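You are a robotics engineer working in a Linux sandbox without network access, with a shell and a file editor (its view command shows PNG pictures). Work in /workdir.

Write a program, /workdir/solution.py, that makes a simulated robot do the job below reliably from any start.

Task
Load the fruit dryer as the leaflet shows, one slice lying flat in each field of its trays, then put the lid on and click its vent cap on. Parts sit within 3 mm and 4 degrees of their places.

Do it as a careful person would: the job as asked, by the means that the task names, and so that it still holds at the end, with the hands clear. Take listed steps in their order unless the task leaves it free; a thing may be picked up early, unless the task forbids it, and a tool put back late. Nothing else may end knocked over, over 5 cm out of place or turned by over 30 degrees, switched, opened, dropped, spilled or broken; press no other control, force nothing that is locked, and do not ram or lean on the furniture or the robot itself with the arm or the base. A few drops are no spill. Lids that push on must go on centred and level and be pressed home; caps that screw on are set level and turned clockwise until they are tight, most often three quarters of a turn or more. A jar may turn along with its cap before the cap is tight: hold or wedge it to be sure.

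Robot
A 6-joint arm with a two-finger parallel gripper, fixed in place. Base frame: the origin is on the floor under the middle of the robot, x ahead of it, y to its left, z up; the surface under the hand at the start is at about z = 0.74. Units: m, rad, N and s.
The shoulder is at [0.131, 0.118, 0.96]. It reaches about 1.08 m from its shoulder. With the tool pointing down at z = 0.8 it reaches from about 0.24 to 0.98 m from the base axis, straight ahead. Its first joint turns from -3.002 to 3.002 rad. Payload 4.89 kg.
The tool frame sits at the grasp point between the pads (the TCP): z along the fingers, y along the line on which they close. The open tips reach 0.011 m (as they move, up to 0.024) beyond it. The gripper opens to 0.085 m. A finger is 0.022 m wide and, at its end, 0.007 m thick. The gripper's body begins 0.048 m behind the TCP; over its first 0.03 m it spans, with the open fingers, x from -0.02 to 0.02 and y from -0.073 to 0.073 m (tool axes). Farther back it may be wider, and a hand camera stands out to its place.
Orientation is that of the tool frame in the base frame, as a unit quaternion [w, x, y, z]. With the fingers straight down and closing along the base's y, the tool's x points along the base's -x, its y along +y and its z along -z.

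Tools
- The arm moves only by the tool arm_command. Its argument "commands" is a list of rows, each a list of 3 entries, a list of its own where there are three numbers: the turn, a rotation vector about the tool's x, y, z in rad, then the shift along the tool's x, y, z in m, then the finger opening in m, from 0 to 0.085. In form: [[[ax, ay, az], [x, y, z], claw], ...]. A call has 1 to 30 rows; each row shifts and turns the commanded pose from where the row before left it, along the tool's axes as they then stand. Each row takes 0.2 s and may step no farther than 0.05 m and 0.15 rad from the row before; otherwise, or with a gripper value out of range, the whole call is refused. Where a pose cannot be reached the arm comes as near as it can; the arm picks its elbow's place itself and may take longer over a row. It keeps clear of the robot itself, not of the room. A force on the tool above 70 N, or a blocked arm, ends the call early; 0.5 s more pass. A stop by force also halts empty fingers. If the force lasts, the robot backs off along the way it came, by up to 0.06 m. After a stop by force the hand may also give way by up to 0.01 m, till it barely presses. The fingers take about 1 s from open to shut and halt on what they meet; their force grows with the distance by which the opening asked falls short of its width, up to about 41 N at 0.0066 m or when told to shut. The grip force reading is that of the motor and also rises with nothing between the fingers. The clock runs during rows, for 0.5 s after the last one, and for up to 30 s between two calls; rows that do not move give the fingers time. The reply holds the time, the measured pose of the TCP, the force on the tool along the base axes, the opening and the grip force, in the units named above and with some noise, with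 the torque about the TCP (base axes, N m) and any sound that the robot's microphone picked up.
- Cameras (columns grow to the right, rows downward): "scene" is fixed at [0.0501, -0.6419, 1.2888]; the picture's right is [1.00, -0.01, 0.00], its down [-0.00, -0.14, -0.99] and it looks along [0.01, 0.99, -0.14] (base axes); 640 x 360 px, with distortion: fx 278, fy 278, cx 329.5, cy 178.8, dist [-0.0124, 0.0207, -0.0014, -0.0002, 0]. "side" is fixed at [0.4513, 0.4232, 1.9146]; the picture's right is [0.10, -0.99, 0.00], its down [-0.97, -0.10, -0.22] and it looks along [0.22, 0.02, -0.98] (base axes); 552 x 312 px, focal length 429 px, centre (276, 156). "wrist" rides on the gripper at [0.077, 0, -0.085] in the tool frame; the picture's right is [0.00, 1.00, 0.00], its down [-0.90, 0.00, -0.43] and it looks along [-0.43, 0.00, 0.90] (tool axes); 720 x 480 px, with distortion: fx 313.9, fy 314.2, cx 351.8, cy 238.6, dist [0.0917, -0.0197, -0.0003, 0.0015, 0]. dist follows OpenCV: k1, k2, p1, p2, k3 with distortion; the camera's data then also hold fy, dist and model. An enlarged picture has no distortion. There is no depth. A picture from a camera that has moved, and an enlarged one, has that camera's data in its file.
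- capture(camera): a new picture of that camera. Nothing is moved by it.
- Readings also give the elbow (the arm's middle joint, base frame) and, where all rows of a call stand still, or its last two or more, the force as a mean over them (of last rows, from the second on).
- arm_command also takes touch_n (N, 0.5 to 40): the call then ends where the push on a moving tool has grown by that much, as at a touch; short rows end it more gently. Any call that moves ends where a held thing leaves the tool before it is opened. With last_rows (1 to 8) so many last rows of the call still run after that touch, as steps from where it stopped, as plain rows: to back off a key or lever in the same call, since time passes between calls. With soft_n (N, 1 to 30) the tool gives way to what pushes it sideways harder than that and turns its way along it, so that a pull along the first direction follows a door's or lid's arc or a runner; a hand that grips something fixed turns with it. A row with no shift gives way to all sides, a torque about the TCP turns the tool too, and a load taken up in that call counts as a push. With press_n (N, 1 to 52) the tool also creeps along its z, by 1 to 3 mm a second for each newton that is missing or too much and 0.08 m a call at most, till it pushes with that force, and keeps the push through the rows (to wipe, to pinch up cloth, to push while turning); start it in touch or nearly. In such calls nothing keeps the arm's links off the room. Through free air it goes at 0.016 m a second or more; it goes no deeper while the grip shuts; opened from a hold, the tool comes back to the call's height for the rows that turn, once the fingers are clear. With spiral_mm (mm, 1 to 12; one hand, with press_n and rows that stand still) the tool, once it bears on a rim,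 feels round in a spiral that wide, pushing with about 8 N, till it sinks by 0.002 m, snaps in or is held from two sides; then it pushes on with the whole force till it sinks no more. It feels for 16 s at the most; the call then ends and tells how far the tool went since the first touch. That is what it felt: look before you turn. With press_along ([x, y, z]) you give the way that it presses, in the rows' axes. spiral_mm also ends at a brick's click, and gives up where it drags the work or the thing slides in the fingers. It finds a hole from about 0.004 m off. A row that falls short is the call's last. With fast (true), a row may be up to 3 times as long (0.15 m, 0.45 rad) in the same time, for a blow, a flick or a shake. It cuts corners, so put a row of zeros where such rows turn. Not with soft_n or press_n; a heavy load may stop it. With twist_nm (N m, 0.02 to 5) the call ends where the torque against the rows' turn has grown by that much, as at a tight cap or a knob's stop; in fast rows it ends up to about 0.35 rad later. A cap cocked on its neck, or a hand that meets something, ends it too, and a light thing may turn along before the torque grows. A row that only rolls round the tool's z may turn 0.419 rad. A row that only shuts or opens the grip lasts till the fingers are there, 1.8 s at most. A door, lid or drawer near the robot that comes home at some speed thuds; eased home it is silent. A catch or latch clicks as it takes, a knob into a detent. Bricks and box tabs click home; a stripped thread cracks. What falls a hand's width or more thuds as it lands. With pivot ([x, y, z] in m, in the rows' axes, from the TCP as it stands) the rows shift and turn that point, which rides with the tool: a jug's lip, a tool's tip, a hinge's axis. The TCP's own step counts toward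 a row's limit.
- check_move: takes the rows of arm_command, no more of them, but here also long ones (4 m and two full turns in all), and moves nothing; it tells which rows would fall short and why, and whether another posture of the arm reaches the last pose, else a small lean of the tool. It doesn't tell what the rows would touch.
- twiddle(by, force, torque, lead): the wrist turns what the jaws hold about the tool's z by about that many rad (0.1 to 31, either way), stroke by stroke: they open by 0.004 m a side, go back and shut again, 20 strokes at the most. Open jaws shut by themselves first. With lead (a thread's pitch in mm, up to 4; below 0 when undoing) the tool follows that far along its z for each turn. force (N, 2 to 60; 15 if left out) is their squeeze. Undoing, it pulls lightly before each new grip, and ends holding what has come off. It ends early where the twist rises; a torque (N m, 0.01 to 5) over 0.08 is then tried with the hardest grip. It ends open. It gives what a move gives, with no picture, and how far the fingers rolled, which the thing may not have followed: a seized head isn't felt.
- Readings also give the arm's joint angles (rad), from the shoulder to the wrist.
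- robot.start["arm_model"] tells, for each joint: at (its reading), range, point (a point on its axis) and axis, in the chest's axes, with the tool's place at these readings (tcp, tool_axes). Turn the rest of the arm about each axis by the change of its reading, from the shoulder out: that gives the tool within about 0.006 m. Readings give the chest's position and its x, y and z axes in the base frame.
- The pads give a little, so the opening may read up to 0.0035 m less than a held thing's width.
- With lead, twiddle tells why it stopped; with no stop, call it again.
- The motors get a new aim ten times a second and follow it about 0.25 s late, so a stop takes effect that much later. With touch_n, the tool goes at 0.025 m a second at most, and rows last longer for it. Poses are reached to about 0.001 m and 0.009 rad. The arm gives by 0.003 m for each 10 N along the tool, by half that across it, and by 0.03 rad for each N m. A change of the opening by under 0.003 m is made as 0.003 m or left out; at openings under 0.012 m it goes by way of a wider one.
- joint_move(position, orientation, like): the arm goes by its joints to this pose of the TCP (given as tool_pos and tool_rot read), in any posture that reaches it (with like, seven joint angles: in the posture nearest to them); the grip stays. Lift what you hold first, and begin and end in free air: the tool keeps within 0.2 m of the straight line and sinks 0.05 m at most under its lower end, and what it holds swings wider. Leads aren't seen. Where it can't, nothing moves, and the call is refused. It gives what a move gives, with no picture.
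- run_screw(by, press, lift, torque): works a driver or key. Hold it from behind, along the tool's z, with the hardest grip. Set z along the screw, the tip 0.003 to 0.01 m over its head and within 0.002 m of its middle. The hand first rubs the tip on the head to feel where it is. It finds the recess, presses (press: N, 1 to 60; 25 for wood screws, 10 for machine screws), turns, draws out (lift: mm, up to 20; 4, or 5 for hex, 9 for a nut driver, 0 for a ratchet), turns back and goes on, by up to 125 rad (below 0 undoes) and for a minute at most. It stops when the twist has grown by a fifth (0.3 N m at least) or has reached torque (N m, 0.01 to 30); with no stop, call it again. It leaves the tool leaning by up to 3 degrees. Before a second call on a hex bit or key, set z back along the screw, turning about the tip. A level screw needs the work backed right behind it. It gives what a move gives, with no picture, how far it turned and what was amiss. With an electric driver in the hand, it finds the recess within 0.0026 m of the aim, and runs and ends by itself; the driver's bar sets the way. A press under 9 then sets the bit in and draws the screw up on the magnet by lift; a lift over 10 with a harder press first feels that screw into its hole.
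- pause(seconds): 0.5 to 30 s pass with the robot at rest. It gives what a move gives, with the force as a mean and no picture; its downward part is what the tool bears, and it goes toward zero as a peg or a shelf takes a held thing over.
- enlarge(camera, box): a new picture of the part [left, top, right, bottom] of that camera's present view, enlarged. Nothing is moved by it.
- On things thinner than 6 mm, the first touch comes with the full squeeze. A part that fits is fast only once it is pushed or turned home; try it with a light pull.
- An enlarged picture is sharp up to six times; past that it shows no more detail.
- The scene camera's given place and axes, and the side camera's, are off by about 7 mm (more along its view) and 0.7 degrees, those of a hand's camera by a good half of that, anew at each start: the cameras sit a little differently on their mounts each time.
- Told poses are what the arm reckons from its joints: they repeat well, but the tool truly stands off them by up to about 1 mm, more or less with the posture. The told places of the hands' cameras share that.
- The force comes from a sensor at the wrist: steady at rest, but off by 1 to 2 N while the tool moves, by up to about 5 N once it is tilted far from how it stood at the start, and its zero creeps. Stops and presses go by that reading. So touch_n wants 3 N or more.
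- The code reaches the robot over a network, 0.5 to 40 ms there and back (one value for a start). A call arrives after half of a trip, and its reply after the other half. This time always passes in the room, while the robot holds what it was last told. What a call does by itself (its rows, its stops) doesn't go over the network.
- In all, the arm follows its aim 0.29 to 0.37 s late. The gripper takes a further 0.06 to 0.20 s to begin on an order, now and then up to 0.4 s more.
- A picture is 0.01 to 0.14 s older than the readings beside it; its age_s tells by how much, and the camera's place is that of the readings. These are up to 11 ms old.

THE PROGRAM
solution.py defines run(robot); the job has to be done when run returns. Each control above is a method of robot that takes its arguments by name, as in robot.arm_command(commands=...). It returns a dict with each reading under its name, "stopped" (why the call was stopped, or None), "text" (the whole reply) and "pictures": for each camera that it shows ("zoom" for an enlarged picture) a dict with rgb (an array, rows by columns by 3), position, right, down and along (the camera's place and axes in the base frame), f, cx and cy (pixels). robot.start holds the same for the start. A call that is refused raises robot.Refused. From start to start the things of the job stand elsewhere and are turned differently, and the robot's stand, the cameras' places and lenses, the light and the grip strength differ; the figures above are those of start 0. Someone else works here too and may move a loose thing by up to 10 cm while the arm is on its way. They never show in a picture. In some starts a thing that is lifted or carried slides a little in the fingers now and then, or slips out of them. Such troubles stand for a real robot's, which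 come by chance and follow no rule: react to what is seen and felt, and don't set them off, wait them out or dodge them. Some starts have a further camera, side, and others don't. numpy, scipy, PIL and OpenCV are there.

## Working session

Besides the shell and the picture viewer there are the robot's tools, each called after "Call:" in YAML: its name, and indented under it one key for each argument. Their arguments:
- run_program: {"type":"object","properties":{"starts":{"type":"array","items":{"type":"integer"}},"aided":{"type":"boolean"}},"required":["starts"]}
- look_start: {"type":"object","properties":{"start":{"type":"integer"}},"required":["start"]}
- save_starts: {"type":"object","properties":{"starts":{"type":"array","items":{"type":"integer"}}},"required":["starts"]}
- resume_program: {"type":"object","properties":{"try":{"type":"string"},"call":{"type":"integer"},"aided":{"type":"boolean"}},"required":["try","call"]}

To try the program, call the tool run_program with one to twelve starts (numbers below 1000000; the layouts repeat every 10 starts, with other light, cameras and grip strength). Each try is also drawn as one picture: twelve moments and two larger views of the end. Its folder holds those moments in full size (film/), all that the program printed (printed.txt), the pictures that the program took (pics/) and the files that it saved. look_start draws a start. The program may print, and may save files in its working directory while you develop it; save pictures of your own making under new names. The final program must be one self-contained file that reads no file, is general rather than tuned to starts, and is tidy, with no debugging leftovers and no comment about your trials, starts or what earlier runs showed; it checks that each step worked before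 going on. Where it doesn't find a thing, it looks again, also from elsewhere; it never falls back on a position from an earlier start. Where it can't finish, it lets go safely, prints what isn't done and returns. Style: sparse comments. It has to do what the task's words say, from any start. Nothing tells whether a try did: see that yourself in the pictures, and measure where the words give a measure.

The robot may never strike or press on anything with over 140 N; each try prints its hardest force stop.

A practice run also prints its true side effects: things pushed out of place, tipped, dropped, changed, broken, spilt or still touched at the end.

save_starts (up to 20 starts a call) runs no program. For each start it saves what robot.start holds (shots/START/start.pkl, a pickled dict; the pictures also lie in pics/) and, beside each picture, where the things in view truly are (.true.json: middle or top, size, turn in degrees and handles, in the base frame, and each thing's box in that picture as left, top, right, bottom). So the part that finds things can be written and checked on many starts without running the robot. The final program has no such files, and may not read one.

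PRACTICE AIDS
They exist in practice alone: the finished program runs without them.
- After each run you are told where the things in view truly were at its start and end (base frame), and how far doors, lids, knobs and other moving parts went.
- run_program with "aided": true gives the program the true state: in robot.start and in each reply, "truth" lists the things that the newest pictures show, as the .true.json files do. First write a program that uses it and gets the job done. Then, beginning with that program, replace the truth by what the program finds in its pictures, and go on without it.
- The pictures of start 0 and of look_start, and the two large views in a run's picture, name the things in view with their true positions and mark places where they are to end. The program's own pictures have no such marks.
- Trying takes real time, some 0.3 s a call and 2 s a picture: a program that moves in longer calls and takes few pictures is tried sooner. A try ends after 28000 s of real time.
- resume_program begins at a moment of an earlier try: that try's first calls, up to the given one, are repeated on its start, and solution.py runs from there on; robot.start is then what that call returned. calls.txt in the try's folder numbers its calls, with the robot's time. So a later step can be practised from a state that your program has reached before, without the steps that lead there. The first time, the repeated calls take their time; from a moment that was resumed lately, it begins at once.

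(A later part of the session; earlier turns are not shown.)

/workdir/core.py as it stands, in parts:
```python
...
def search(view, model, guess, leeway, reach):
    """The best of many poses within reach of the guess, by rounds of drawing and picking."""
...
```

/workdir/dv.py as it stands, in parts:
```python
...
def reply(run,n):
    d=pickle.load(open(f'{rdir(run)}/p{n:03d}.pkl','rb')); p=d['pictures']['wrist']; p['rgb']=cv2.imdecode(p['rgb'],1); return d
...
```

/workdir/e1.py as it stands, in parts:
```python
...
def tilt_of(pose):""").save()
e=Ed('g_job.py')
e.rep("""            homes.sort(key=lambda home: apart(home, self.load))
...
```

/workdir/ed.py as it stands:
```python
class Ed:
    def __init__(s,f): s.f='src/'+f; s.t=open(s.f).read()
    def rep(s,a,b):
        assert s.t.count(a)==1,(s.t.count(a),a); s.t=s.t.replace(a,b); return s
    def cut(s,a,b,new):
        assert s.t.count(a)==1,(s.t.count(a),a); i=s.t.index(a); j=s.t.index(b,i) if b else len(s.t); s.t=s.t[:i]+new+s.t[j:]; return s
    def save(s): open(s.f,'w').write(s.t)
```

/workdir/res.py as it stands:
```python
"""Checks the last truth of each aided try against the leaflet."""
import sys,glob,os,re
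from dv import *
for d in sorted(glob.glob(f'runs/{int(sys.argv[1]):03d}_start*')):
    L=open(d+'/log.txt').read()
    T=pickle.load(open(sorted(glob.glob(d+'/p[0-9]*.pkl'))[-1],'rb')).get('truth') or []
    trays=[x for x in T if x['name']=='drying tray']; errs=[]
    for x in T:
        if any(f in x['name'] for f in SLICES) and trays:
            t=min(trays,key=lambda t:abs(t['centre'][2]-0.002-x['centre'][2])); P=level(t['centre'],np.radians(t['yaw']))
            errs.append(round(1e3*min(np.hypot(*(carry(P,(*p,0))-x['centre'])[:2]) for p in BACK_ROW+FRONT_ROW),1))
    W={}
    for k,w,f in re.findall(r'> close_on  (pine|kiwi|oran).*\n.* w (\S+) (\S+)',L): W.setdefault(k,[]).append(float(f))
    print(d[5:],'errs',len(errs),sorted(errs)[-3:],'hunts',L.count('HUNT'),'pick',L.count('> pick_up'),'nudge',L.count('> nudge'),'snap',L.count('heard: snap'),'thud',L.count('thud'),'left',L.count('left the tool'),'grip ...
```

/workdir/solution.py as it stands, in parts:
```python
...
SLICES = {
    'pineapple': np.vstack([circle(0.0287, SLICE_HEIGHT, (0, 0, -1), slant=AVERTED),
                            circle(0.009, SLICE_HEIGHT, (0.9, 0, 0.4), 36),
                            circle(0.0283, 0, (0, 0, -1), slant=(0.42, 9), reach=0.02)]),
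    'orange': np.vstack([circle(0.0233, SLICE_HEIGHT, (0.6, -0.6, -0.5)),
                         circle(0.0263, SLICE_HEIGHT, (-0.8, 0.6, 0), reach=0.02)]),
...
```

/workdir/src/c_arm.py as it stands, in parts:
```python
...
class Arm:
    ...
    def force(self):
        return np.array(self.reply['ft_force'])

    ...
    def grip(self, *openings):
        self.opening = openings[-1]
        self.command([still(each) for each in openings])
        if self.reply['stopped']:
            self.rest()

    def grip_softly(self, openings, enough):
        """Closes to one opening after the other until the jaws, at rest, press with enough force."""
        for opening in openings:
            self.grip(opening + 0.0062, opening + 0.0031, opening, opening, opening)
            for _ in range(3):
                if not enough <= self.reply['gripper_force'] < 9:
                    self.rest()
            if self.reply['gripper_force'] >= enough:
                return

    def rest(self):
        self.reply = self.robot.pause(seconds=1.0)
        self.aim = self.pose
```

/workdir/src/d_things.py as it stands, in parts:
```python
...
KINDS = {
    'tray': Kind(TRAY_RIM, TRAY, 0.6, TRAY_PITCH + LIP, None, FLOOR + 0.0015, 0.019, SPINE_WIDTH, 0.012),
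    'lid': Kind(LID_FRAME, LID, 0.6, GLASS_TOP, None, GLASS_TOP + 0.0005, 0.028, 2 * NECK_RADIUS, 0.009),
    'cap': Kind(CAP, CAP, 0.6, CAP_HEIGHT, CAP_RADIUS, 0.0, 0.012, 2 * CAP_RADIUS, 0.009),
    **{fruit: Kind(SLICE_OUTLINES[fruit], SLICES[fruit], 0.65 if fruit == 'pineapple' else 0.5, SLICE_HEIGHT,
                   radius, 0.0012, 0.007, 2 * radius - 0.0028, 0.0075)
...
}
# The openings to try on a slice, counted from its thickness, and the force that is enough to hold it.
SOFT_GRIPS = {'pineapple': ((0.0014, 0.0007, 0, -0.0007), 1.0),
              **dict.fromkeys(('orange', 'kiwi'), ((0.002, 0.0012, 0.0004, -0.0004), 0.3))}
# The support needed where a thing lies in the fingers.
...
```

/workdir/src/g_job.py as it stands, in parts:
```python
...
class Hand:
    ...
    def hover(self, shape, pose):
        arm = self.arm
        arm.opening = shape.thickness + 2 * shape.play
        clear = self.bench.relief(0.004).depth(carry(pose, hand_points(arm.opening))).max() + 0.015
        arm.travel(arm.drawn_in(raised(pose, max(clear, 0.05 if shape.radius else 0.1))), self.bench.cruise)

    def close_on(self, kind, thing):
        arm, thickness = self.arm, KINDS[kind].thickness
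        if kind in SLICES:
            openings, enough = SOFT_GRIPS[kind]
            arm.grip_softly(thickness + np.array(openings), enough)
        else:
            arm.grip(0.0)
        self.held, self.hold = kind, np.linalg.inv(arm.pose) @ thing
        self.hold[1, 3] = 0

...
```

Call:
run_program:
  starts: [6,9,10,13,18,21,25,2562]
  aided: true

```text
start 6: the program ran to its end; ended at 597 s after 311 calls; force stops 0; side effects: none; picture: runs/039_start6/film.png
truly, at the start (base frame, m): fruit dryer base middle [0.775, 0.456, 0.771], turned -89.0 degrees; drying tray middle [0.566, 0.722, 0.756], turned -89.0 degrees; pineapple ring middle [0.815, 0.261, 0.757], turned -90.0 degrees; pineapple ring middle [0.73, 0.178, 0.757], turned -23.0 degrees; pineapple ring middle [0.562, 0.096, 0.757], turned 44.0 degrees; pineapple ring middle [0.814, 0.093, 0.757], turned 111.0 degrees; pineapple ring middle [0.647, 0.263, 0.757], turned 178.0 degrees; pineapple ring middle [0.562, 0.18, 0.757], turned -115.0 degrees; drying tray middle [0.774, 0.714, 0.756], turned -89.0 degrees; orange slice middle [0.73, 0.094, 0.757], turned -90.0 degrees; orange slice middle [0.563, 0.264, 0.757], turned -23.0 degrees; orange slice middle [0.814, 0.177, 0.757], turned 44.0 degrees; kiwi slice middle [0.731, 0.262, 0.757], turned 111.0 degrees; kiwi slice middle [0.646, 0.095, 0.757], turned 178.0 degrees; kiwi slice middle [0.646, 0.179, 0.757], turned -115.0 degrees; dryer lid middle [0.579, 0.448, 0.758], turned -93.0 degrees
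truly, at the end (base frame, m): fruit dryer base middle [0.775, 0.456, 0.771], turned -89.0 degrees; drying tray middle [0.78, 0.456, 0.814], turned -89.0 degrees; pineapple ring middle [0.822, 0.382, 0.812], turned -90.0 degrees; pineapple ring middle [0.742, 0.455, 0.812], turned -24.0 degrees; pineapple ring middle [0.817, 0.532, 0.812], turned 43.0 degrees; pineapple ring middle [0.743, 0.381, 0.812], turned 111.0 degrees; pineapple ring middle [0.819, 0.457, 0.812], turned 178.0 degrees; pineapple ring middle [0.74, 0.53, 0.812], turned -116.0 degrees; drying tray middle [0.78, 0.456, 0.842], turned -89.0 degrees; orange slice middle [0.819, 0.458, 0.84], turned -90.0 degrees; orange slice middle [0.817, 0.531, 0.84], turned -24.0 degrees; orange slice middle [0.821, 0.383, 0.84], turned 44.0 degrees; kiwi slice middle [0.744, 0.382, 0.84], turned 110.0 degrees; kiwi slice middle [0.739, 0.529, 0.84], turned 177.0 degrees; kiwi slice middle [0.741, 0.455, 0.84], turned -116.0 degrees; dryer lid middle [0.78, 0.456, 0.872], turned -89.0 degrees
The dryer is loaded and closed; its cap clicked.
calls {'pic': 85, 'call': 311} real 949 cpu 50

start 9: the program ran to its end; ended at 733 s after 385 calls; force stops 0; side effects: none; picture: runs/039_start9/film.png
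truly, at the start (base frame, m): fruit dryer base middle [0.763, 0.455, 0.771], turned -90.0 degrees; drying tray middle [0.555, 0.718, 0.756], turned -92.0 degrees; pineapple ring middle [0.777, 0.241, 0.757], turned -93.0 degrees; pineapple ring middle [0.689, 0.161, 0.757], turned -26.0 degrees; pineapple ring middle [0.517, 0.086, 0.757], turned 41.0 degrees; pineapple ring middle [0.768, 0.073, 0.757], turned 108.0 degrees; pineapple ring middle [0.609, 0.249, 0.757], turned 175.0 degrees; pineapple ring middle [0.521, 0.17, 0.757], turned -118.0 degrees; drying tray middle [0.767, 0.71, 0.756], turned -90.0 degrees; orange slice middle [0.684, 0.077, 0.757], turned -93.0 degrees; orange slice middle [0.525, 0.254, 0.757], turned -26.0 degrees; orange slice middle [0.773, 0.157, 0.757], turned 41.0 degrees; kiwi slice middle [0.693, 0.245, 0.757], turned 108.0 degrees; kiwi slice middle [0.6, 0.081, 0.757], turned 175.0 degrees; kiwi slice middle [0.605, 0.165, 0.757], turned -118.0 degrees; dryer lid middle [0.565, 0.439, 0.758], turned -97.0 degrees
truly, at the end (base frame, m): fruit dryer base middle [0.763, 0.455, 0.771], turned -90.0 degrees; drying tray middle [0.768, 0.455, 0.814], turned -90.0 degrees; pineapple ring middle [0.807, 0.382, 0.812], turned -96.0 degrees; pineapple ring middle [0.729, 0.456, 0.812], turned -31.0 degrees; pineapple ring middle [0.807, 0.53, 0.812], turned 41.0 degrees; pineapple ring middle [0.729, 0.381, 0.812], turned 104.0 degrees; pineapple ring middle [0.807, 0.456, 0.812], turned 171.0 degrees; pineapple ring middle [0.729, 0.529, 0.812], turned -122.0 degrees; drying tray middle [0.769, 0.455, 0.842], turned -90.0 degrees; orange slice middle [0.808, 0.456, 0.84], turned -97.0 degrees; orange slice middle [0.808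, 0.529, 0.84], turned -30.0 degrees; orange slice middle [0.807, 0.381, 0.84], turned 48.0 degrees; kiwi slice middle [0.73, 0.381, 0.84], turned 115.0 degrees; kiwi slice middle [0.73, 0.53, 0.84], turned 170.0 degrees; kiwi slice middle [0.729, 0.456, 0.84], turned -114.0 degrees; dryer lid middle [0.769, 0.454, 0.872], turned -90.0 degrees
Looking again: the pineapple is not where it was
Looking again: the kiwi does not lie in the fingers as it should
The dryer is loaded and closed; its cap clicked.
calls {'pic': 110, 'call': 385} real 1162 cpu 79

start 10: the program ran to its end; ended at 613 s after 319 calls; force stops 0; side effects: none; picture: runs/039_start10/film.png
truly, at the start (base frame, m): fruit dryer base middle [0.765, 0.45, 0.771], turned -95.0 degrees; drying tray middle [0.564, 0.706, 0.756], turned -89.0 degrees; pineapple ring middle [0.793, 0.259, 0.757], turned -91.0 degrees; pineapple ring middle [0.708, 0.176, 0.757], turned -24.0 degrees; pineapple ring middle [0.54, 0.093, 0.757], turned 43.0 degrees; pineapple ring middle [0.792, 0.091, 0.757], turned 110.0 degrees; pineapple ring middle [0.625, 0.26, 0.757], turned 177.0 degrees; pineapple ring middle [0.54, 0.177, 0.757], turned -116.0 degrees; drying tray middle [0.764, 0.715, 0.756], turned -89.0 degrees; orange slice middle [0.708, 0.092, 0.757], turned -91.0 degrees; orange slice middle [0.541, 0.261, 0.757], turned -24.0 degrees; orange slice middle [0.792, 0.175, 0.757], turned 43.0 degrees; kiwi slice middle [0.709, 0.26, 0.757], turned 110.0 degrees; kiwi slice middle [0.624, 0.092, 0.757], turned 177.0 degrees; kiwi slice middle [0.624, 0.176, 0.757], turned -116.0 degrees; dryer lid middle [0.568, 0.44, 0.758], turned -90.0 degrees
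truly, at the end (base frame, m): fruit dryer base middle [0.765, 0.45, 0.771], turned -95.0 degrees; drying tray middle [0.77, 0.449, 0.814], turned -95.0 degrees; pineapple ring middle [0.802, 0.372, 0.812], turned -105.0 degrees; pineapple ring middle [0.731, 0.452, 0.812], turned -24.0 degrees; pineapple ring middle [0.815, 0.519, 0.812], turned 44.0 degrees; pineapple ring middle [0.724, 0.378, 0.812], turned 153.0 degrees; pineapple ring middle [0.809, 0.444, 0.812], turned 177.0 degrees; pineapple ring middle [0.737, 0.526, 0.812], turned -116.0 degrees; drying tray middle [0.769, 0.449, 0.842], turned -95.0 degrees; orange slice middle [0.809, 0.445, 0.84], turned -90.0 degrees; orange slice middle [0.815, 0.52, 0.84], turned -23.0 degrees; orange slice middle [0.802, 0.371, 0.84], turned 44.0 degrees; kiwi slice middle [0.723, 0.378, 0.84], turned 111.0 degrees; kiwi slice middle [0.738, 0.526, 0.84], turned 178.0 degrees; kiwi slice middle [0.731, 0.453, 0.84], turned -116.0 degrees; dryer lid middle [0.769, 0.449, 0.872], turned -95.0 degrees
The dryer is loaded and closed; its cap clicked.
calls {'pic': 89, 'call': 319} real 993 cpu 54

start 13: the program ran to its end; ended at 617 s after 318 calls; force stops 0; side effects: none; picture: runs/039_start13/film.png
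truly, at the start (base frame, m): fruit dryer base middle [0.76, 0.44, 0.771], turned -90.0 degrees; drying tray middle [0.584, 0.721, 0.756], turned -91.0 degrees; pineapple ring middle [0.76, 0.258, 0.757], turned -90.0 degrees; pineapple ring middle [0.676, 0.174, 0.757], turned -23.0 degrees; pineapple ring middle [0.508, 0.091, 0.757], turned 44.0 degrees; pineapple ring middle [0.76, 0.09, 0.757], turned 111.0 degrees; pineapple ring middle [0.592, 0.258, 0.757], turned 178.0 degrees; pineapple ring middle [0.508, 0.175, 0.757], turned -115.0 degrees; drying tray middle [0.778, 0.713, 0.756], turned -84.0 degrees; orange slice middle [0.676, 0.09, 0.757], turned -90.0 degrees; orange slice middle [0.508, 0.259, 0.757], turned -23.0 degrees; orange slice middle [0.76, 0.174, 0.757], turned 44.0 degrees; kiwi slice middle [0.676, 0.258, 0.757], turned 111.0 degrees; kiwi slice middle [0.592, 0.09, 0.757], turned 178.0 degrees; kiwi slice middle [0.592, 0.174, 0.757], turned -115.0 degrees; dryer lid middle [0.57, 0.441, 0.758], turned -89.0 degrees
truly, at the end (base frame, m): fruit dryer base middle [0.76, 0.44, 0.771], turned -90.0 degrees; drying tray middle [0.765, 0.441, 0.814], turned -90.0 degrees; pineapple ring middle [0.725, 0.367, 0.812], turned -104.0 degrees; pineapple ring middle [0.726, 0.441, 0.812], turned -23.0 degrees; pineapple ring middle [0.804, 0.516, 0.812], turned 44.0 degrees; pineapple ring middle [0.804, 0.367, 0.812], turned 111.0 degrees; pineapple ring middle [0.804, 0.441, 0.812], turned 178.0 degrees; pineapple ring middle [0.726, 0.516, 0.812], turned -116.0 degrees; drying tray middle [0.765, 0.441, 0.842], turned -90.0 degrees; orange slice middle [0.804, 0.441, 0.84], turned -94.0 degrees; orange slice middle [0.804, 0.514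, 0.84], turned -27.0 degrees; orange slice middle [0.803, 0.366, 0.84], turned 40.0 degrees; kiwi slice middle [0.726, 0.366, 0.84], turned 121.0 degrees; kiwi slice middle [0.727, 0.514, 0.84], turned 178.0 degrees; kiwi slice middle [0.726, 0.441, 0.84], turned -119.0 degrees; dryer lid middle [0.765, 0.44, 0.872], turned -90.0 degrees
Looking again: the orange is not where it was
The dryer is loaded and closed; its cap clicked.
calls {'pic': 89, 'call': 318} real 936 cpu 56

start 18: the program ran to its end; ended at 603 s after 307 calls; force stops 0; side effects: none; picture: runs/039_start18/film.png
truly, at the start (base frame, m): fruit dryer base middle [0.761, 0.43, 0.771], turned -89.0 degrees; drying tray middle [0.576, 0.713, 0.756], turned -89.0 degrees; pineapple ring middle [0.761, 0.25, 0.757], turned -87.0 degrees; pineapple ring middle [0.681, 0.162, 0.757], turned -20.0 degrees; pineapple ring middle [0.517, 0.071, 0.757], turned 47.0 degrees; pineapple ring middle [0.769, 0.082, 0.757], turned 114.0 degrees; pineapple ring middle [0.593, 0.242, 0.757], turned -179.0 degrees; pineapple ring middle [0.513, 0.155, 0.757], turned -112.0 degrees; drying tray middle [0.777, 0.7, 0.756], turned -83.0 degrees; orange slice middle [0.685, 0.078, 0.757], turned -87.0 degrees; orange slice middle [0.509, 0.239, 0.757], turned -20.0 degrees; orange slice middle [0.765, 0.166, 0.757], turned 47.0 degrees; kiwi slice middle [0.677, 0.246, 0.757], turned 114.0 degrees; kiwi slice middle [0.601, 0.075, 0.757], turned -179.0 degrees; kiwi slice middle [0.597, 0.159, 0.757], turned -112.0 degrees; dryer lid middle [0.56, 0.45, 0.758], turned -89.0 degrees
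truly, at the end (base frame, m): fruit dryer base middle [0.761, 0.43, 0.771], turned -89.0 degrees; drying tray middle [0.766, 0.429, 0.814], turned -89.0 degrees; pineapple ring middle [0.729, 0.354, 0.812], turned -102.0 degrees; pineapple ring middle [0.727, 0.429, 0.812], turned -21.0 degrees; pineapple ring middle [0.804, 0.504, 0.812], turned 47.0 degrees; pineapple ring middle [0.806, 0.355, 0.812], turned 114.0 degrees; pineapple ring middle [0.804, 0.43, 0.812], turned 180.0 degrees; pineapple ring middle [0.724, 0.503, 0.812], turned -113.0 degrees; drying tray middle [0.765, 0.429, 0.842], turned -89.0 degrees; orange slice middle [0.805, 0.43, 0.84], turned -87.0 degrees; orange slice middle [0.803, 0.505, 0.84], turned -20.0 degrees; orange slice middle [0.806, 0.356, 0.84], turned 47.0 degrees; kiwi slice middle [0.728, 0.354, 0.84], turned 128.0 degrees; kiwi slice middle [0.726, 0.502, 0.84], turned -179.0 degrees; kiwi slice middle [0.727, 0.428, 0.84], turned -112.0 degrees; dryer lid middle [0.765, 0.429, 0.872], turned -89.0 degrees
The dryer is loaded and closed; its cap clicked.
calls {'pic': 85, 'call': 307} real 947 cpu 51

start 21: the program ran to its end; ended at 669 s after 342 calls; force stops 0; side effects: none; picture: runs/039_start21/film.png
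truly, at the start (base frame, m): fruit dryer base middle [0.769, 0.439, 0.771], turned -89.0 degrees; drying tray middle [0.554, 0.72, 0.756], turned -89.0 degrees; pineapple ring middle [0.762, 0.258, 0.757], turned -89.0 degrees; pineapple ring middle [0.68, 0.171, 0.757], turned -22.0 degrees; pineapple ring middle [0.515, 0.083, 0.757], turned 45.0 degrees; pineapple ring middle [0.767, 0.09, 0.757], turned 112.0 degrees; pineapple ring middle [0.594, 0.253, 0.757], turned 179.0 degrees; pineapple ring middle [0.512, 0.167, 0.757], turned -114.0 degrees; drying tray middle [0.775, 0.705, 0.756], turned -99.0 degrees; orange slice middle [0.683, 0.088, 0.757], turned -89.0 degrees; orange slice middle [0.51, 0.251, 0.757], turned -22.0 degrees; orange slice middle [0.764, 0.174, 0.757], turned 45.0 degrees; kiwi slice middle [0.678, 0.255, 0.757], turned 112.0 degrees; kiwi slice middle [0.599, 0.085, 0.757], turned 179.0 degrees; kiwi slice middle [0.596, 0.169, 0.757], turned -114.0 degrees; dryer lid middle [0.568, 0.44, 0.758], turned -90.0 degrees
truly, at the end (base frame, m): fruit dryer base middle [0.769, 0.439, 0.771], turned -89.0 degrees; drying tray middle [0.773, 0.44, 0.814], turned -89.0 degrees; pineapple ring middle [0.736, 0.365, 0.812], turned -103.0 degrees; pineapple ring middle [0.734, 0.44, 0.812], turned -22.0 degrees; pineapple ring middle [0.81, 0.515, 0.812], turned 45.0 degrees; pineapple ring middle [0.814, 0.368, 0.812], turned 113.0 degrees; pineapple ring middle [0.812, 0.441, 0.812], turned 180.0 degrees; pineapple ring middle [0.732, 0.513, 0.812], turned -114.0 degrees; drying tray middle [0.773, 0.44, 0.842], turned -89.0 degrees; orange slice middle [0.813, 0.441, 0.84], turned -88.0 degrees; orange slice middle [0.811, 0.516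, 0.84], turned -22.0 degrees; orange slice middle [0.814, 0.368, 0.84], turned 45.0 degrees; kiwi slice middle [0.735, 0.366, 0.84], turned 109.0 degrees; kiwi slice middle [0.733, 0.514, 0.84], turned 179.0 degrees; kiwi slice middle [0.735, 0.44, 0.84], turned -114.0 degrees; dryer lid middle [0.774, 0.44, 0.872], turned -89.0 degrees
Looking again: the kiwi is not where it was
The dryer is loaded and closed; its cap clicked.
calls {'pic': 94, 'call': 342} real 1092 cpu 59

start 25: the program ran to its end; ended at 613 s after 305 calls; force stops 0; side effects: none; picture: runs/039_start25/film.png
truly, at the start (base frame, m): fruit dryer base middle [0.769, 0.424, 0.771], turned -89.0 degrees; drying tray middle [0.571, 0.698, 0.756], turned -91.0 degrees; pineapple ring middle [0.791, 0.241, 0.757], turned -90.0 degrees; pineapple ring middle [0.707, 0.157, 0.757], turned -23.0 degrees; pineapple ring middle [0.539, 0.073, 0.757], turned 44.0 degrees; pineapple ring middle [0.791, 0.073, 0.757], turned 111.0 degrees; pineapple ring middle [0.623, 0.241, 0.757], turned 178.0 degrees; pineapple ring middle [0.539, 0.157, 0.757], turned -115.0 degrees; drying tray middle [0.77, 0.707, 0.756], turned -92.0 degrees; orange slice middle [0.707, 0.073, 0.757], turned -90.0 degrees; orange slice middle [0.539, 0.241, 0.757], turned -23.0 degrees; orange slice middle [0.791, 0.157, 0.757], turned 44.0 degrees; kiwi slice middle [0.707, 0.241, 0.757], turned 111.0 degrees; kiwi slice middle [0.623, 0.073, 0.757], turned 178.0 degrees; kiwi slice middle [0.623, 0.157, 0.757], turned -115.0 degrees; dryer lid middle [0.575, 0.436, 0.758], turned -86.0 degrees
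truly, at the end (base frame, m): fruit dryer base middle [0.769, 0.424, 0.771], turned -89.0 degrees; drying tray middle [0.773, 0.424, 0.814], turned -89.0 degrees; pineapple ring middle [0.814, 0.35, 0.812], turned -104.0 degrees; pineapple ring middle [0.734, 0.423, 0.812], turned -23.0 degrees; pineapple ring middle [0.81, 0.499, 0.812], turned 44.0 degrees; pineapple ring middle [0.736, 0.349, 0.812], turned 111.0 degrees; pineapple ring middle [0.812, 0.424, 0.812], turned 179.0 degrees; pineapple ring middle [0.733, 0.497, 0.812], turned -115.0 degrees; drying tray middle [0.772, 0.424, 0.842], turned -89.0 degrees; orange slice middle [0.812, 0.424, 0.84], turned -90.0 degrees; orange slice middle [0.81, 0.499, 0.84], turned -23.0 degrees; orange slice middle [0.813, 0.35, 0.84], turned 44.0 degrees; kiwi slice middle [0.733, 0.348, 0.84], turned -149.0 degrees; kiwi slice middle [0.732, 0.498, 0.84], turned 178.0 degrees; kiwi slice middle [0.733, 0.422, 0.84], turned -115.0 degrees; dryer lid middle [0.772, 0.424, 0.872], turned -89.0 degrees
The dryer is loaded and closed; its cap clicked.
calls {'pic': 85, 'call': 305} real 1039 cpu 50

start 2562: the program ran to its end; ended at 575 s after 293 calls; force stops 0; side effects: none; picture: runs/039_start2562/film.png
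truly, at the start (base frame, m): fruit dryer base middle [0.765, 0.456, 0.771], turned -89.0 degrees; drying tray middle [0.565, 0.708, 0.756], turned -95.0 degrees; pineapple ring middle [0.797, 0.253, 0.757], turned -87.0 degrees; pineapple ring middle [0.718, 0.164, 0.757], turned -20.0 degrees; pineapple ring middle [0.556, 0.071, 0.757], turned 47.0 degrees; pineapple ring middle [0.807, 0.086, 0.757], turned 114.0 degrees; pineapple ring middle [0.629, 0.243, 0.757], turned -179.0 degrees; pineapple ring middle [0.55, 0.154, 0.757], turned -112.0 degrees; drying tray middle [0.782, 0.719, 0.756], turned -87.0 degrees; orange slice middle [0.723, 0.081, 0.757], turned -87.0 degrees; orange slice middle [0.545, 0.238, 0.757], turned -20.0 degrees; orange slice middle [0.802, 0.169, 0.757], turned 47.0 degrees; kiwi slice middle [0.713, 0.248, 0.757], turned 114.0 degrees; kiwi slice middle [0.639, 0.076, 0.757], turned -179.0 degrees; kiwi slice middle [0.634, 0.159, 0.757], turned -112.0 degrees; dryer lid middle [0.568, 0.44, 0.758], turned -90.0 degrees
truly, at the end (base frame, m): fruit dryer base middle [0.765, 0.456, 0.771], turned -89.0 degrees; drying tray middle [0.77, 0.457, 0.814], turned -89.0 degrees; pineapple ring middle [0.811, 0.383, 0.812], turned -87.0 degrees; pineapple ring middle [0.73, 0.456, 0.812], turned -20.0 degrees; pineapple ring middle [0.808, 0.532, 0.812], turned 47.0 degrees; pineapple ring middle [0.733, 0.382, 0.812], turned 115.0 degrees; pineapple ring middle [0.809, 0.458, 0.812], turned -179.0 degrees; pineapple ring middle [0.73, 0.53, 0.812], turned -112.0 degrees; drying tray middle [0.77, 0.457, 0.842], turned -89.0 degrees; orange slice middle [0.81, 0.458, 0.84], turned -86.0 degrees; orange slice middle [0.808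, 0.533, 0.84], turned -20.0 degrees; orange slice middle [0.811, 0.383, 0.84], turned 47.0 degrees; kiwi slice middle [0.733, 0.381, 0.84], turned 115.0 degrees; kiwi slice middle [0.728, 0.531, 0.84], turned -179.0 degrees; kiwi slice middle [0.731, 0.456, 0.84], turned -111.0 degrees; dryer lid middle [0.77, 0.457, 0.872], turned -89.0 degrees
The dryer is loaded and closed; its cap clicked.
calls {'pic': 83, 'call': 293} real 914 cpu 49
```

```bash
cd /workdir && python res.py 39 | sed 's/np.float64//g'; python - <<'E'
import glob,re
for d in sorted(glob.glob('runs/039*')):
    L=open(d+'/log.txt').read().split('\n'); print(d)
    for i,l in enumerate(L):
        m=re.match(r'\s*> close_on  (pine|kiwi|oran)',l)
        if m:
            s=[]
            for k in L[i+1:]:
                g=re.search(r'#\d+ t(\S+) n(\d+) .* w (\S+) (\S+)(.*)',k)
                if not g: break
                s.append(('| ' if g.group(2)!='0' else '')+'%.1f/%s%s'%(float(g.group(3))*1e3,g.group(4),'!' if g.group(5) else ''))
            if len(s)>1 or float(s[0].split('/')[1].strip('!'))>4.5: print('  ',m.group(1),' '.join(s))
E
grep -n -B28 "Mishap('the kiwi does not" runs/039_start9/log.txt | cut -c1-170 | head -32
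```

```text
039_start10 errs 12 [(1.3), (1.4), (1.6)] hunts 0 pick 0 nudge 6 snap 1 thud 0 left 0 grip {'pine': (0.7, 2.4), 'kiwi': (0.1, 0.4), 'oran': (0.3, 0.9)}
039_start13 errs 12 [(1.0), (1.4), (1.4)] hunts 1 pick 0 nudge 0 snap 1 thud 0 left 2 grip {'pine': (0.0, 1.2), 'kiwi': (0.0, 0.1), 'oran': (0.1, 1.2)}
039_start18 errs 12 [(1.3), (1.4), (1.8)] hunts 0 pick 0 nudge 2 snap 1 thud 0 left 0 grip {'pine': (0.0, 2.1), 'kiwi': (0.2, 0.8), 'oran': (0.5, 1.0)}
039_start21 errs 12 [(1.4), (1.5), (1.5)] hunts 1 pick 0 nudge 5 snap 1 thud 0 left 2 grip {'pine': (0.0, 1.8), 'kiwi': (0.4, 1.2), 'oran': (0.4, 0.7)}
039_start25 errs 12 [(1.2), (1.3), (1.9)] hunts 0 pick 0 nudge 3 snap 1 thud 0 left 0 grip {'pine': (0.0, 2.2), 'kiwi': (0.1, 1.2), 'oran': (0.5, 0.8)}
039_start2562 errs 12 [(1.4), (1.5), (1.8)] hunts 0 pick 0 nudge 1 snap 1 thud 0 left 0 grip {'pine': (0.0, 3.0), 'kiwi': (0.1, 1.2), 'oran': (0.8, 1.5)}
039_start6 errs 12 [(1.5), (1.8), (1.8)] hunts 0 pick 0 nudge 2 snap 1 thud 0 left 0 grip {'pine': (0.0, 1.4), 'kiwi': (0.1, 0.9), 'oran': (0.0, 1.2)}
039_start9 errs 12 [(1.0), (1.0), (1.4)] hunts 4 pick 0 nudge 3 snap 1 thud 0 left 2 grip {'pine': (0.0, 2.5), 'kiwi': (0.0, 0.1), 'oran': (0.1, 0.8)}
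runs/039_start10
   pine | 57.5/0.7 57.5/1.1
   kiwi | 45.2/0.1 45.2/1.3
runs/039_start13
   pine | 57.7/0.7! 57.7/1.2
   pine | 57.2/0.4 57.2/0.4 57.2/0.1 57.2/0.2 | 58.5/1.4! 56.7/2.7
   pine | 57.2/0.0 57.2/0.1 57.2/0.0 57.2/0.1 | 56.4/0.0 56.4/0.0 56.4/0.0 56.4/0.2 | 55.9/2.3
   kiwi | 46.0/0.1 46.0/0.6
   oran | 55.6/0.1 55.6/1.0
   kiwi | 45.5/0.1 45.5/0.1 45.5/0.2 45.5/0.2 | 44.7/0.8
   kiwi | 45.2/0.0 45.2/0.0 45.2/0.0 45.2/0.1 | 44.5/0.5
runs/039_start18
   pine | 57.2/0.0 57.2/0.1 57.2/0.1 57.2/0.1 | 56.4/0.1 56.4/0.1 56.4/0.0 56.4/0.0 | 55.9/1.8
   pine | 57.2/0.1 57.2/0.0 57.2/0.0 57.2/0.2 | 56.7/1.9
   kiwi | 45.6/0.2 45.6/0.2 45.6/0.7
runs/039_start21
   pine | 57.2/0.5 57.2/0.2 57.2/0.3 57.2/0.0 | 56.9/0.9! 57.2/1.8
   pine | 57.2/0.0 57.2/0.1 57.2/0.1 57.2/0.0 | 56.2/0.2 56.2/0.0 56.2/0.0 56.2/0.0 | 56.2/2.3
   pine | 57.2/0.7 57.2/0.8 57.2/0.5 57.2/0.5 | 56.9/2.8! 56.9/2.2
   pine | 57.6/0.8 57.6/1.3
runs/039_start25
   pine | 57.1/0.7 57.1/1.2
   pine | 56.4/0.0 56.4/0.0 56.4/0.1 56.4/0.0 | 56.4/0.1 56.4/0.0 56.4/0.1 56.4/0.2 | 55.9/1.4
   kiwi | 46.1/0.1 46.1/0.1 46.1/0.1 46.1/0.1 | 45.1/0.8
runs/039_start2562
   pine | 56.7/0.0 56.7/0.0 56.7/0.1 56.7/0.0 | 55.9/1.7
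   pine | 56.7/0.2 56.7/0.4 56.7/0.1 56.7/0.7 | 56.4/3.0
   pine | 56.7/0.1 56.7/0.1 56.7/0.0 56.7/0.0 | 56.7/1.3
   kiwi | 45.2/0.1 45.2/0.8
runs/039_start6
   pine | 57.1/0.0 57.1/0.1 57.1/0.1 57.1/0.0 | 56.8/1.4
   pine | 56.8/0.0 56.8/0.0 56.8/0.1 56.8/0.1 | 56.4/1.1
   pine | 57.8/0.5 57.8/1.0
   pine | 57.1/0.1 57.1/0.1 57.1/0.1 57.1/0.1 | 56.4/0.0 56.4/0.1 56.4/0.1 56.4/0.1 | 56.1/1.8
   oran | 56.1/0.0 56.1/0.2 56.1/0.3
   kiwi | 45.9/0.1 45.9/0.6
runs/039_start9
   pine | 57.0/0.0 57.0/0.1 57.0/0.2 57.0/0.0 | 56.0/0.3 56.0/0.8 56.0/0.2 56.0/1.1
   pine | 56.3/0.1 56.3/0.0 56.3/0.0 56.3/0.0 | 56.3/0.1 56.3/0.0 56.3/0.0 56.3/0.1 | 56.3/1.8
   pine | 57.6/2.5! 57.6/2.4
   pine | 57.0/0.4 57.0/0.7 57.0/1.2
   kiwi | 45.4/0.0 45.4/0.1 45.4/0.0 45.4/0.1 | 44.8/0.0! 45.1/0.9
   oran | 55.7/0.1 55.7/0.2 55.7/0.0 55.7/0.0 | 55.0/0.2 55.0/0.7
   kiwi | 45.4/0.0 45.4/0.2 45.4/0.3
   kiwi | 45.4/0.1 45.4/0.0 45.4/0.2 45.4/1.3
   kiwi | 46.1/0.1 46.1/0.3
1581-  > next_loose  kiwi
1582-  < next_loose = [0.6044 0.1664 0.7526 y0.0 t0.0]
1583-  > next_loose  kiwi
1584-  < next_loose = [0.6044 0.1664 0.7526 y0.0 t0.0]
1585-  > lay  kiwi (0.0000 -0.0390)
1586-    > next_loose  kiwi
1587-    < next_loose = [0.6044 0.1664 0.7526 y0.0 t0.0]
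1588-    > take  kiwi [0.6044 0.1664 0.7526 y0.0 t0.0] ((0.8186 0.0000) (0.5686 0.0000) (1.0686 0.0000))
1589-      #255 t485.7 n12 [0.6036, 0.1667, 0.8263] F [-0.6, 0.1, 0.4] w 0.0582 0.1
1590-      #256 PIC 70
1591-      fit V70 84 [0.6044 0.1664 0.7526 y0.0 t0.0] -> [0.6050 0.1669 0.7512 y0.0 t0.1] sup 1.00 sp 0.25
1592-        #257 t491.0 n26 [0.6048, 0.1669, 0.7714] F [-0.5, -0.4, 1.0] w 0.0582 0.2 stopped in row 23: the force on the tool changed by as much as was asked; the comma
1593-      < lower  [0.6050 0.1669 0.7753 y-133.1 t180.0] 0.0110 = -0.0039
1594-      #258 t492.1 n2 [0.6048, 0.1667, 0.7764] F [-0.5, -0.2, -0.3] w 0.0582 0.0
1595-      > close_on  kiwi [0.6045 0.1665 0.7524 y46.9 t0.0]
1596-        #259 t493.9 n5 [0.605, 0.1667, 0.7764] F [-0.4, -0.4, 0.3] w 0.0454 0.0
1597-        #260 t495.4 n0 [0.605, 0.1667, 0.7764] F [-0.1, -0.3, 0.0] w 0.0454 0.2
1598-        #261 t496.9 n0 [0.605, 0.1667, 0.7764] F [-0.2, -0.5, -0.1] w 0.0454 0.3
1599-      > check_hold 
1600-        #262 PIC 71
1601-        fit V71 84 [0.6046 0.1664 0.7524 y46.9 t0.0] -> [0.6040 0.1670 0.7524 y46.9 t0.6] sup 1.00 sp 0.17
1602-        fit V71 84 [0.6046 0.1664 0.7524 y46.9 t0.0] -> [0.6040 0.1669 0.7526 y46.9 t0.3] sup 0.99 sp 0.18
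1603-      < check_hold = V71
1604-    < take = [0.6045 0.1665 0.7524 y46.9 t0.0]
1605-    > carry_to  [0.7293 0.4559 0.8356 y43.0 t0.0]
1606-      #263 t502.0 n22 [0.7279, 0.4572, 0.8995] F [-0.2, -0.4, -0.5] w 0.0454 0.0
1607-      > check_hold 
1608-        #264 PIC 72
1609:      ! check_hold Mishap('the kiwi does not lie in the fingers as it should')
1610:    ! carry_to Mishap('the kiwi does not lie in the fingers as it should')
1611:  ! lay Mishap('the kiwi does not lie in the fingers as it should')
1612:! fill Mishap('the kiwi does not lie in the fingers as it should')
```

```bash
cd /workdir && python - <<'E'
from ed import Ed
Ed('d_things.py').rep("""# The openings to try on a slice, counted from its thickness, and the force that is enough to hold it.
SOFT_GRIPS = {'pineapple': ((0.0014, 0.0007, 0, -0.0007), 1.0),
              **dict.fromkeys(('orange', 'kiwi'), ((0.002, 0.0012, 0.0004, -0.0004), 0.3))}""",
"""# The opening, counted from its thickness, at which the pads begin to squeeze a slice.
FIRST_SQUEEZE = {'pineapple': 0.0012, 'orange': 0.0018, 'kiwi': 0.0018}""").save()
import re
s=open('src/c_arm.py').read()
a=s.index("    def grip_softly"); b=s.index("    def rest(self)")
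s=s[:a]+'''    def grip_softly(self, first):
        """Closes further and further from the first opening until the jaws press just enough to hold a slice."""
        for opening in first - 0.0008 * np.arange(4):
            self.grip(opening + 0.0062, opening + 0.0031, opening, opening, opening)
            if np.mean([self.rest() for _ in range(3)]) > 0.4:
                return

    def rest(self):
        """Lets the arm and the jaws settle. Tells the grip force."""
        self.reply = self.robot.pause(seconds=1.0)
        self.aim = self.pose
        return self.reply['gripper_force']

'''
open('src/c_arm.py','w').write(s)
Ed('g_job.py').rep("""        arm, thickness = self.arm, KINDS[kind].thickness
        if kind in SLICES:
            openings, enough = SOFT_GRIPS[kind]
            arm.grip_softly(thickness + np.array(openings), enough)
""","""        arm = self.arm
        if kind in SLICES:
            arm.grip_softly(KINDS[kind].thickness + FIRST_SQUEEZE[kind])
""").save()
E
tail -22 src/c_arm.py; python build.py dbg.py; grep -n "SOFT_GRIPS" solution.py; sed -n '/Mishap(.the kiwi does not/,$p' runs/039_start9/log.txt | grep -E "HUNT|> (recover|lay|pick|find)|Mishap" | cut -c1-200 | head -20
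```

```text
        self.command([still(self.opening)] * 3, press_n=force, press_along=(-self.pose[2, :3]).tolist(), spiral_mm=4)
        self.aim = self.pose

    def grip(self, *openings):
        self.opening = openings[-1]
        self.command([still(each) for each in openings])
        if self.reply['stopped']:
            self.rest()

    def grip_softly(self, first):
        """Closes further and further from the first opening until the jaws press just enough to hold a slice."""
        for opening in first - 0.0008 * np.arange(4):
            self.grip(opening + 0.0062, opening + 0.0031, opening, opening, opening)
            if np.mean([self.rest() for _ in range(3)]) > 0.4:
                return

    def rest(self):
        """Lets the arm and the jaws settle. Tells the grip force."""
        self.reply = self.robot.pause(seconds=1.0)
        self.aim = self.pose
        return self.reply['gripper_force']

      ! check_hold Mishap('the kiwi does not lie in the fingers as it should')
    ! carry_to Mishap('the kiwi does not lie in the fingers as it should')
  ! lay Mishap('the kiwi does not lie in the fingers as it should')
! fill Mishap('the kiwi does not lie in the fingers as it should')
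> recover  kiwi [0.7276 0.4568 0.8755 y43.0 t0.4]
  > find_stray  kiwi [0.7276 0.4568 0.8755 y43.0 t0.4]
    HUNT kiwi [74, 75, 76, 77] [0.7295 0.5309 0.8354 y5.7 t0.6] -0.5152963327259978 marks [[0.68, 0.72, 0.84, 0.88], [0.0, 0.0, 0.0, 0.0]] truth (0.0011 (0.7300 0.5300 0.8400) 0) cpu 6
    HUNT kiwi [78, 79, 80, 81, 82] [0.6041 0.1664 0.7516 y0.2 t1.0] 0.6221577923633649 marks [[0.0, 0.91, 0.51, 0.0, 0.0], [0.0, 0.96, 0.54, 0.0, 0.0]] truth (0.0006 (0.6040 0.1660 0.7570) 0) cpu 7
    HUNT kiwi [83, 84, 85, 86] [0.6039 0.1665 0.7525 y-77.6 t1.9] 1.8150122807152398 marks [[0.85, 0.85, 0.85, 0.94], [0.9, 0.89, 0.9, 0.95]] truth (0.0007 (0.6040 0.1660 0.7570) 0) cpu 5
  > lay  kiwi (0.0000 -0.0390)
  > lay  orange (0.0740 0.0390)
  > lay  kiwi (0.0740 -0.0390)
```

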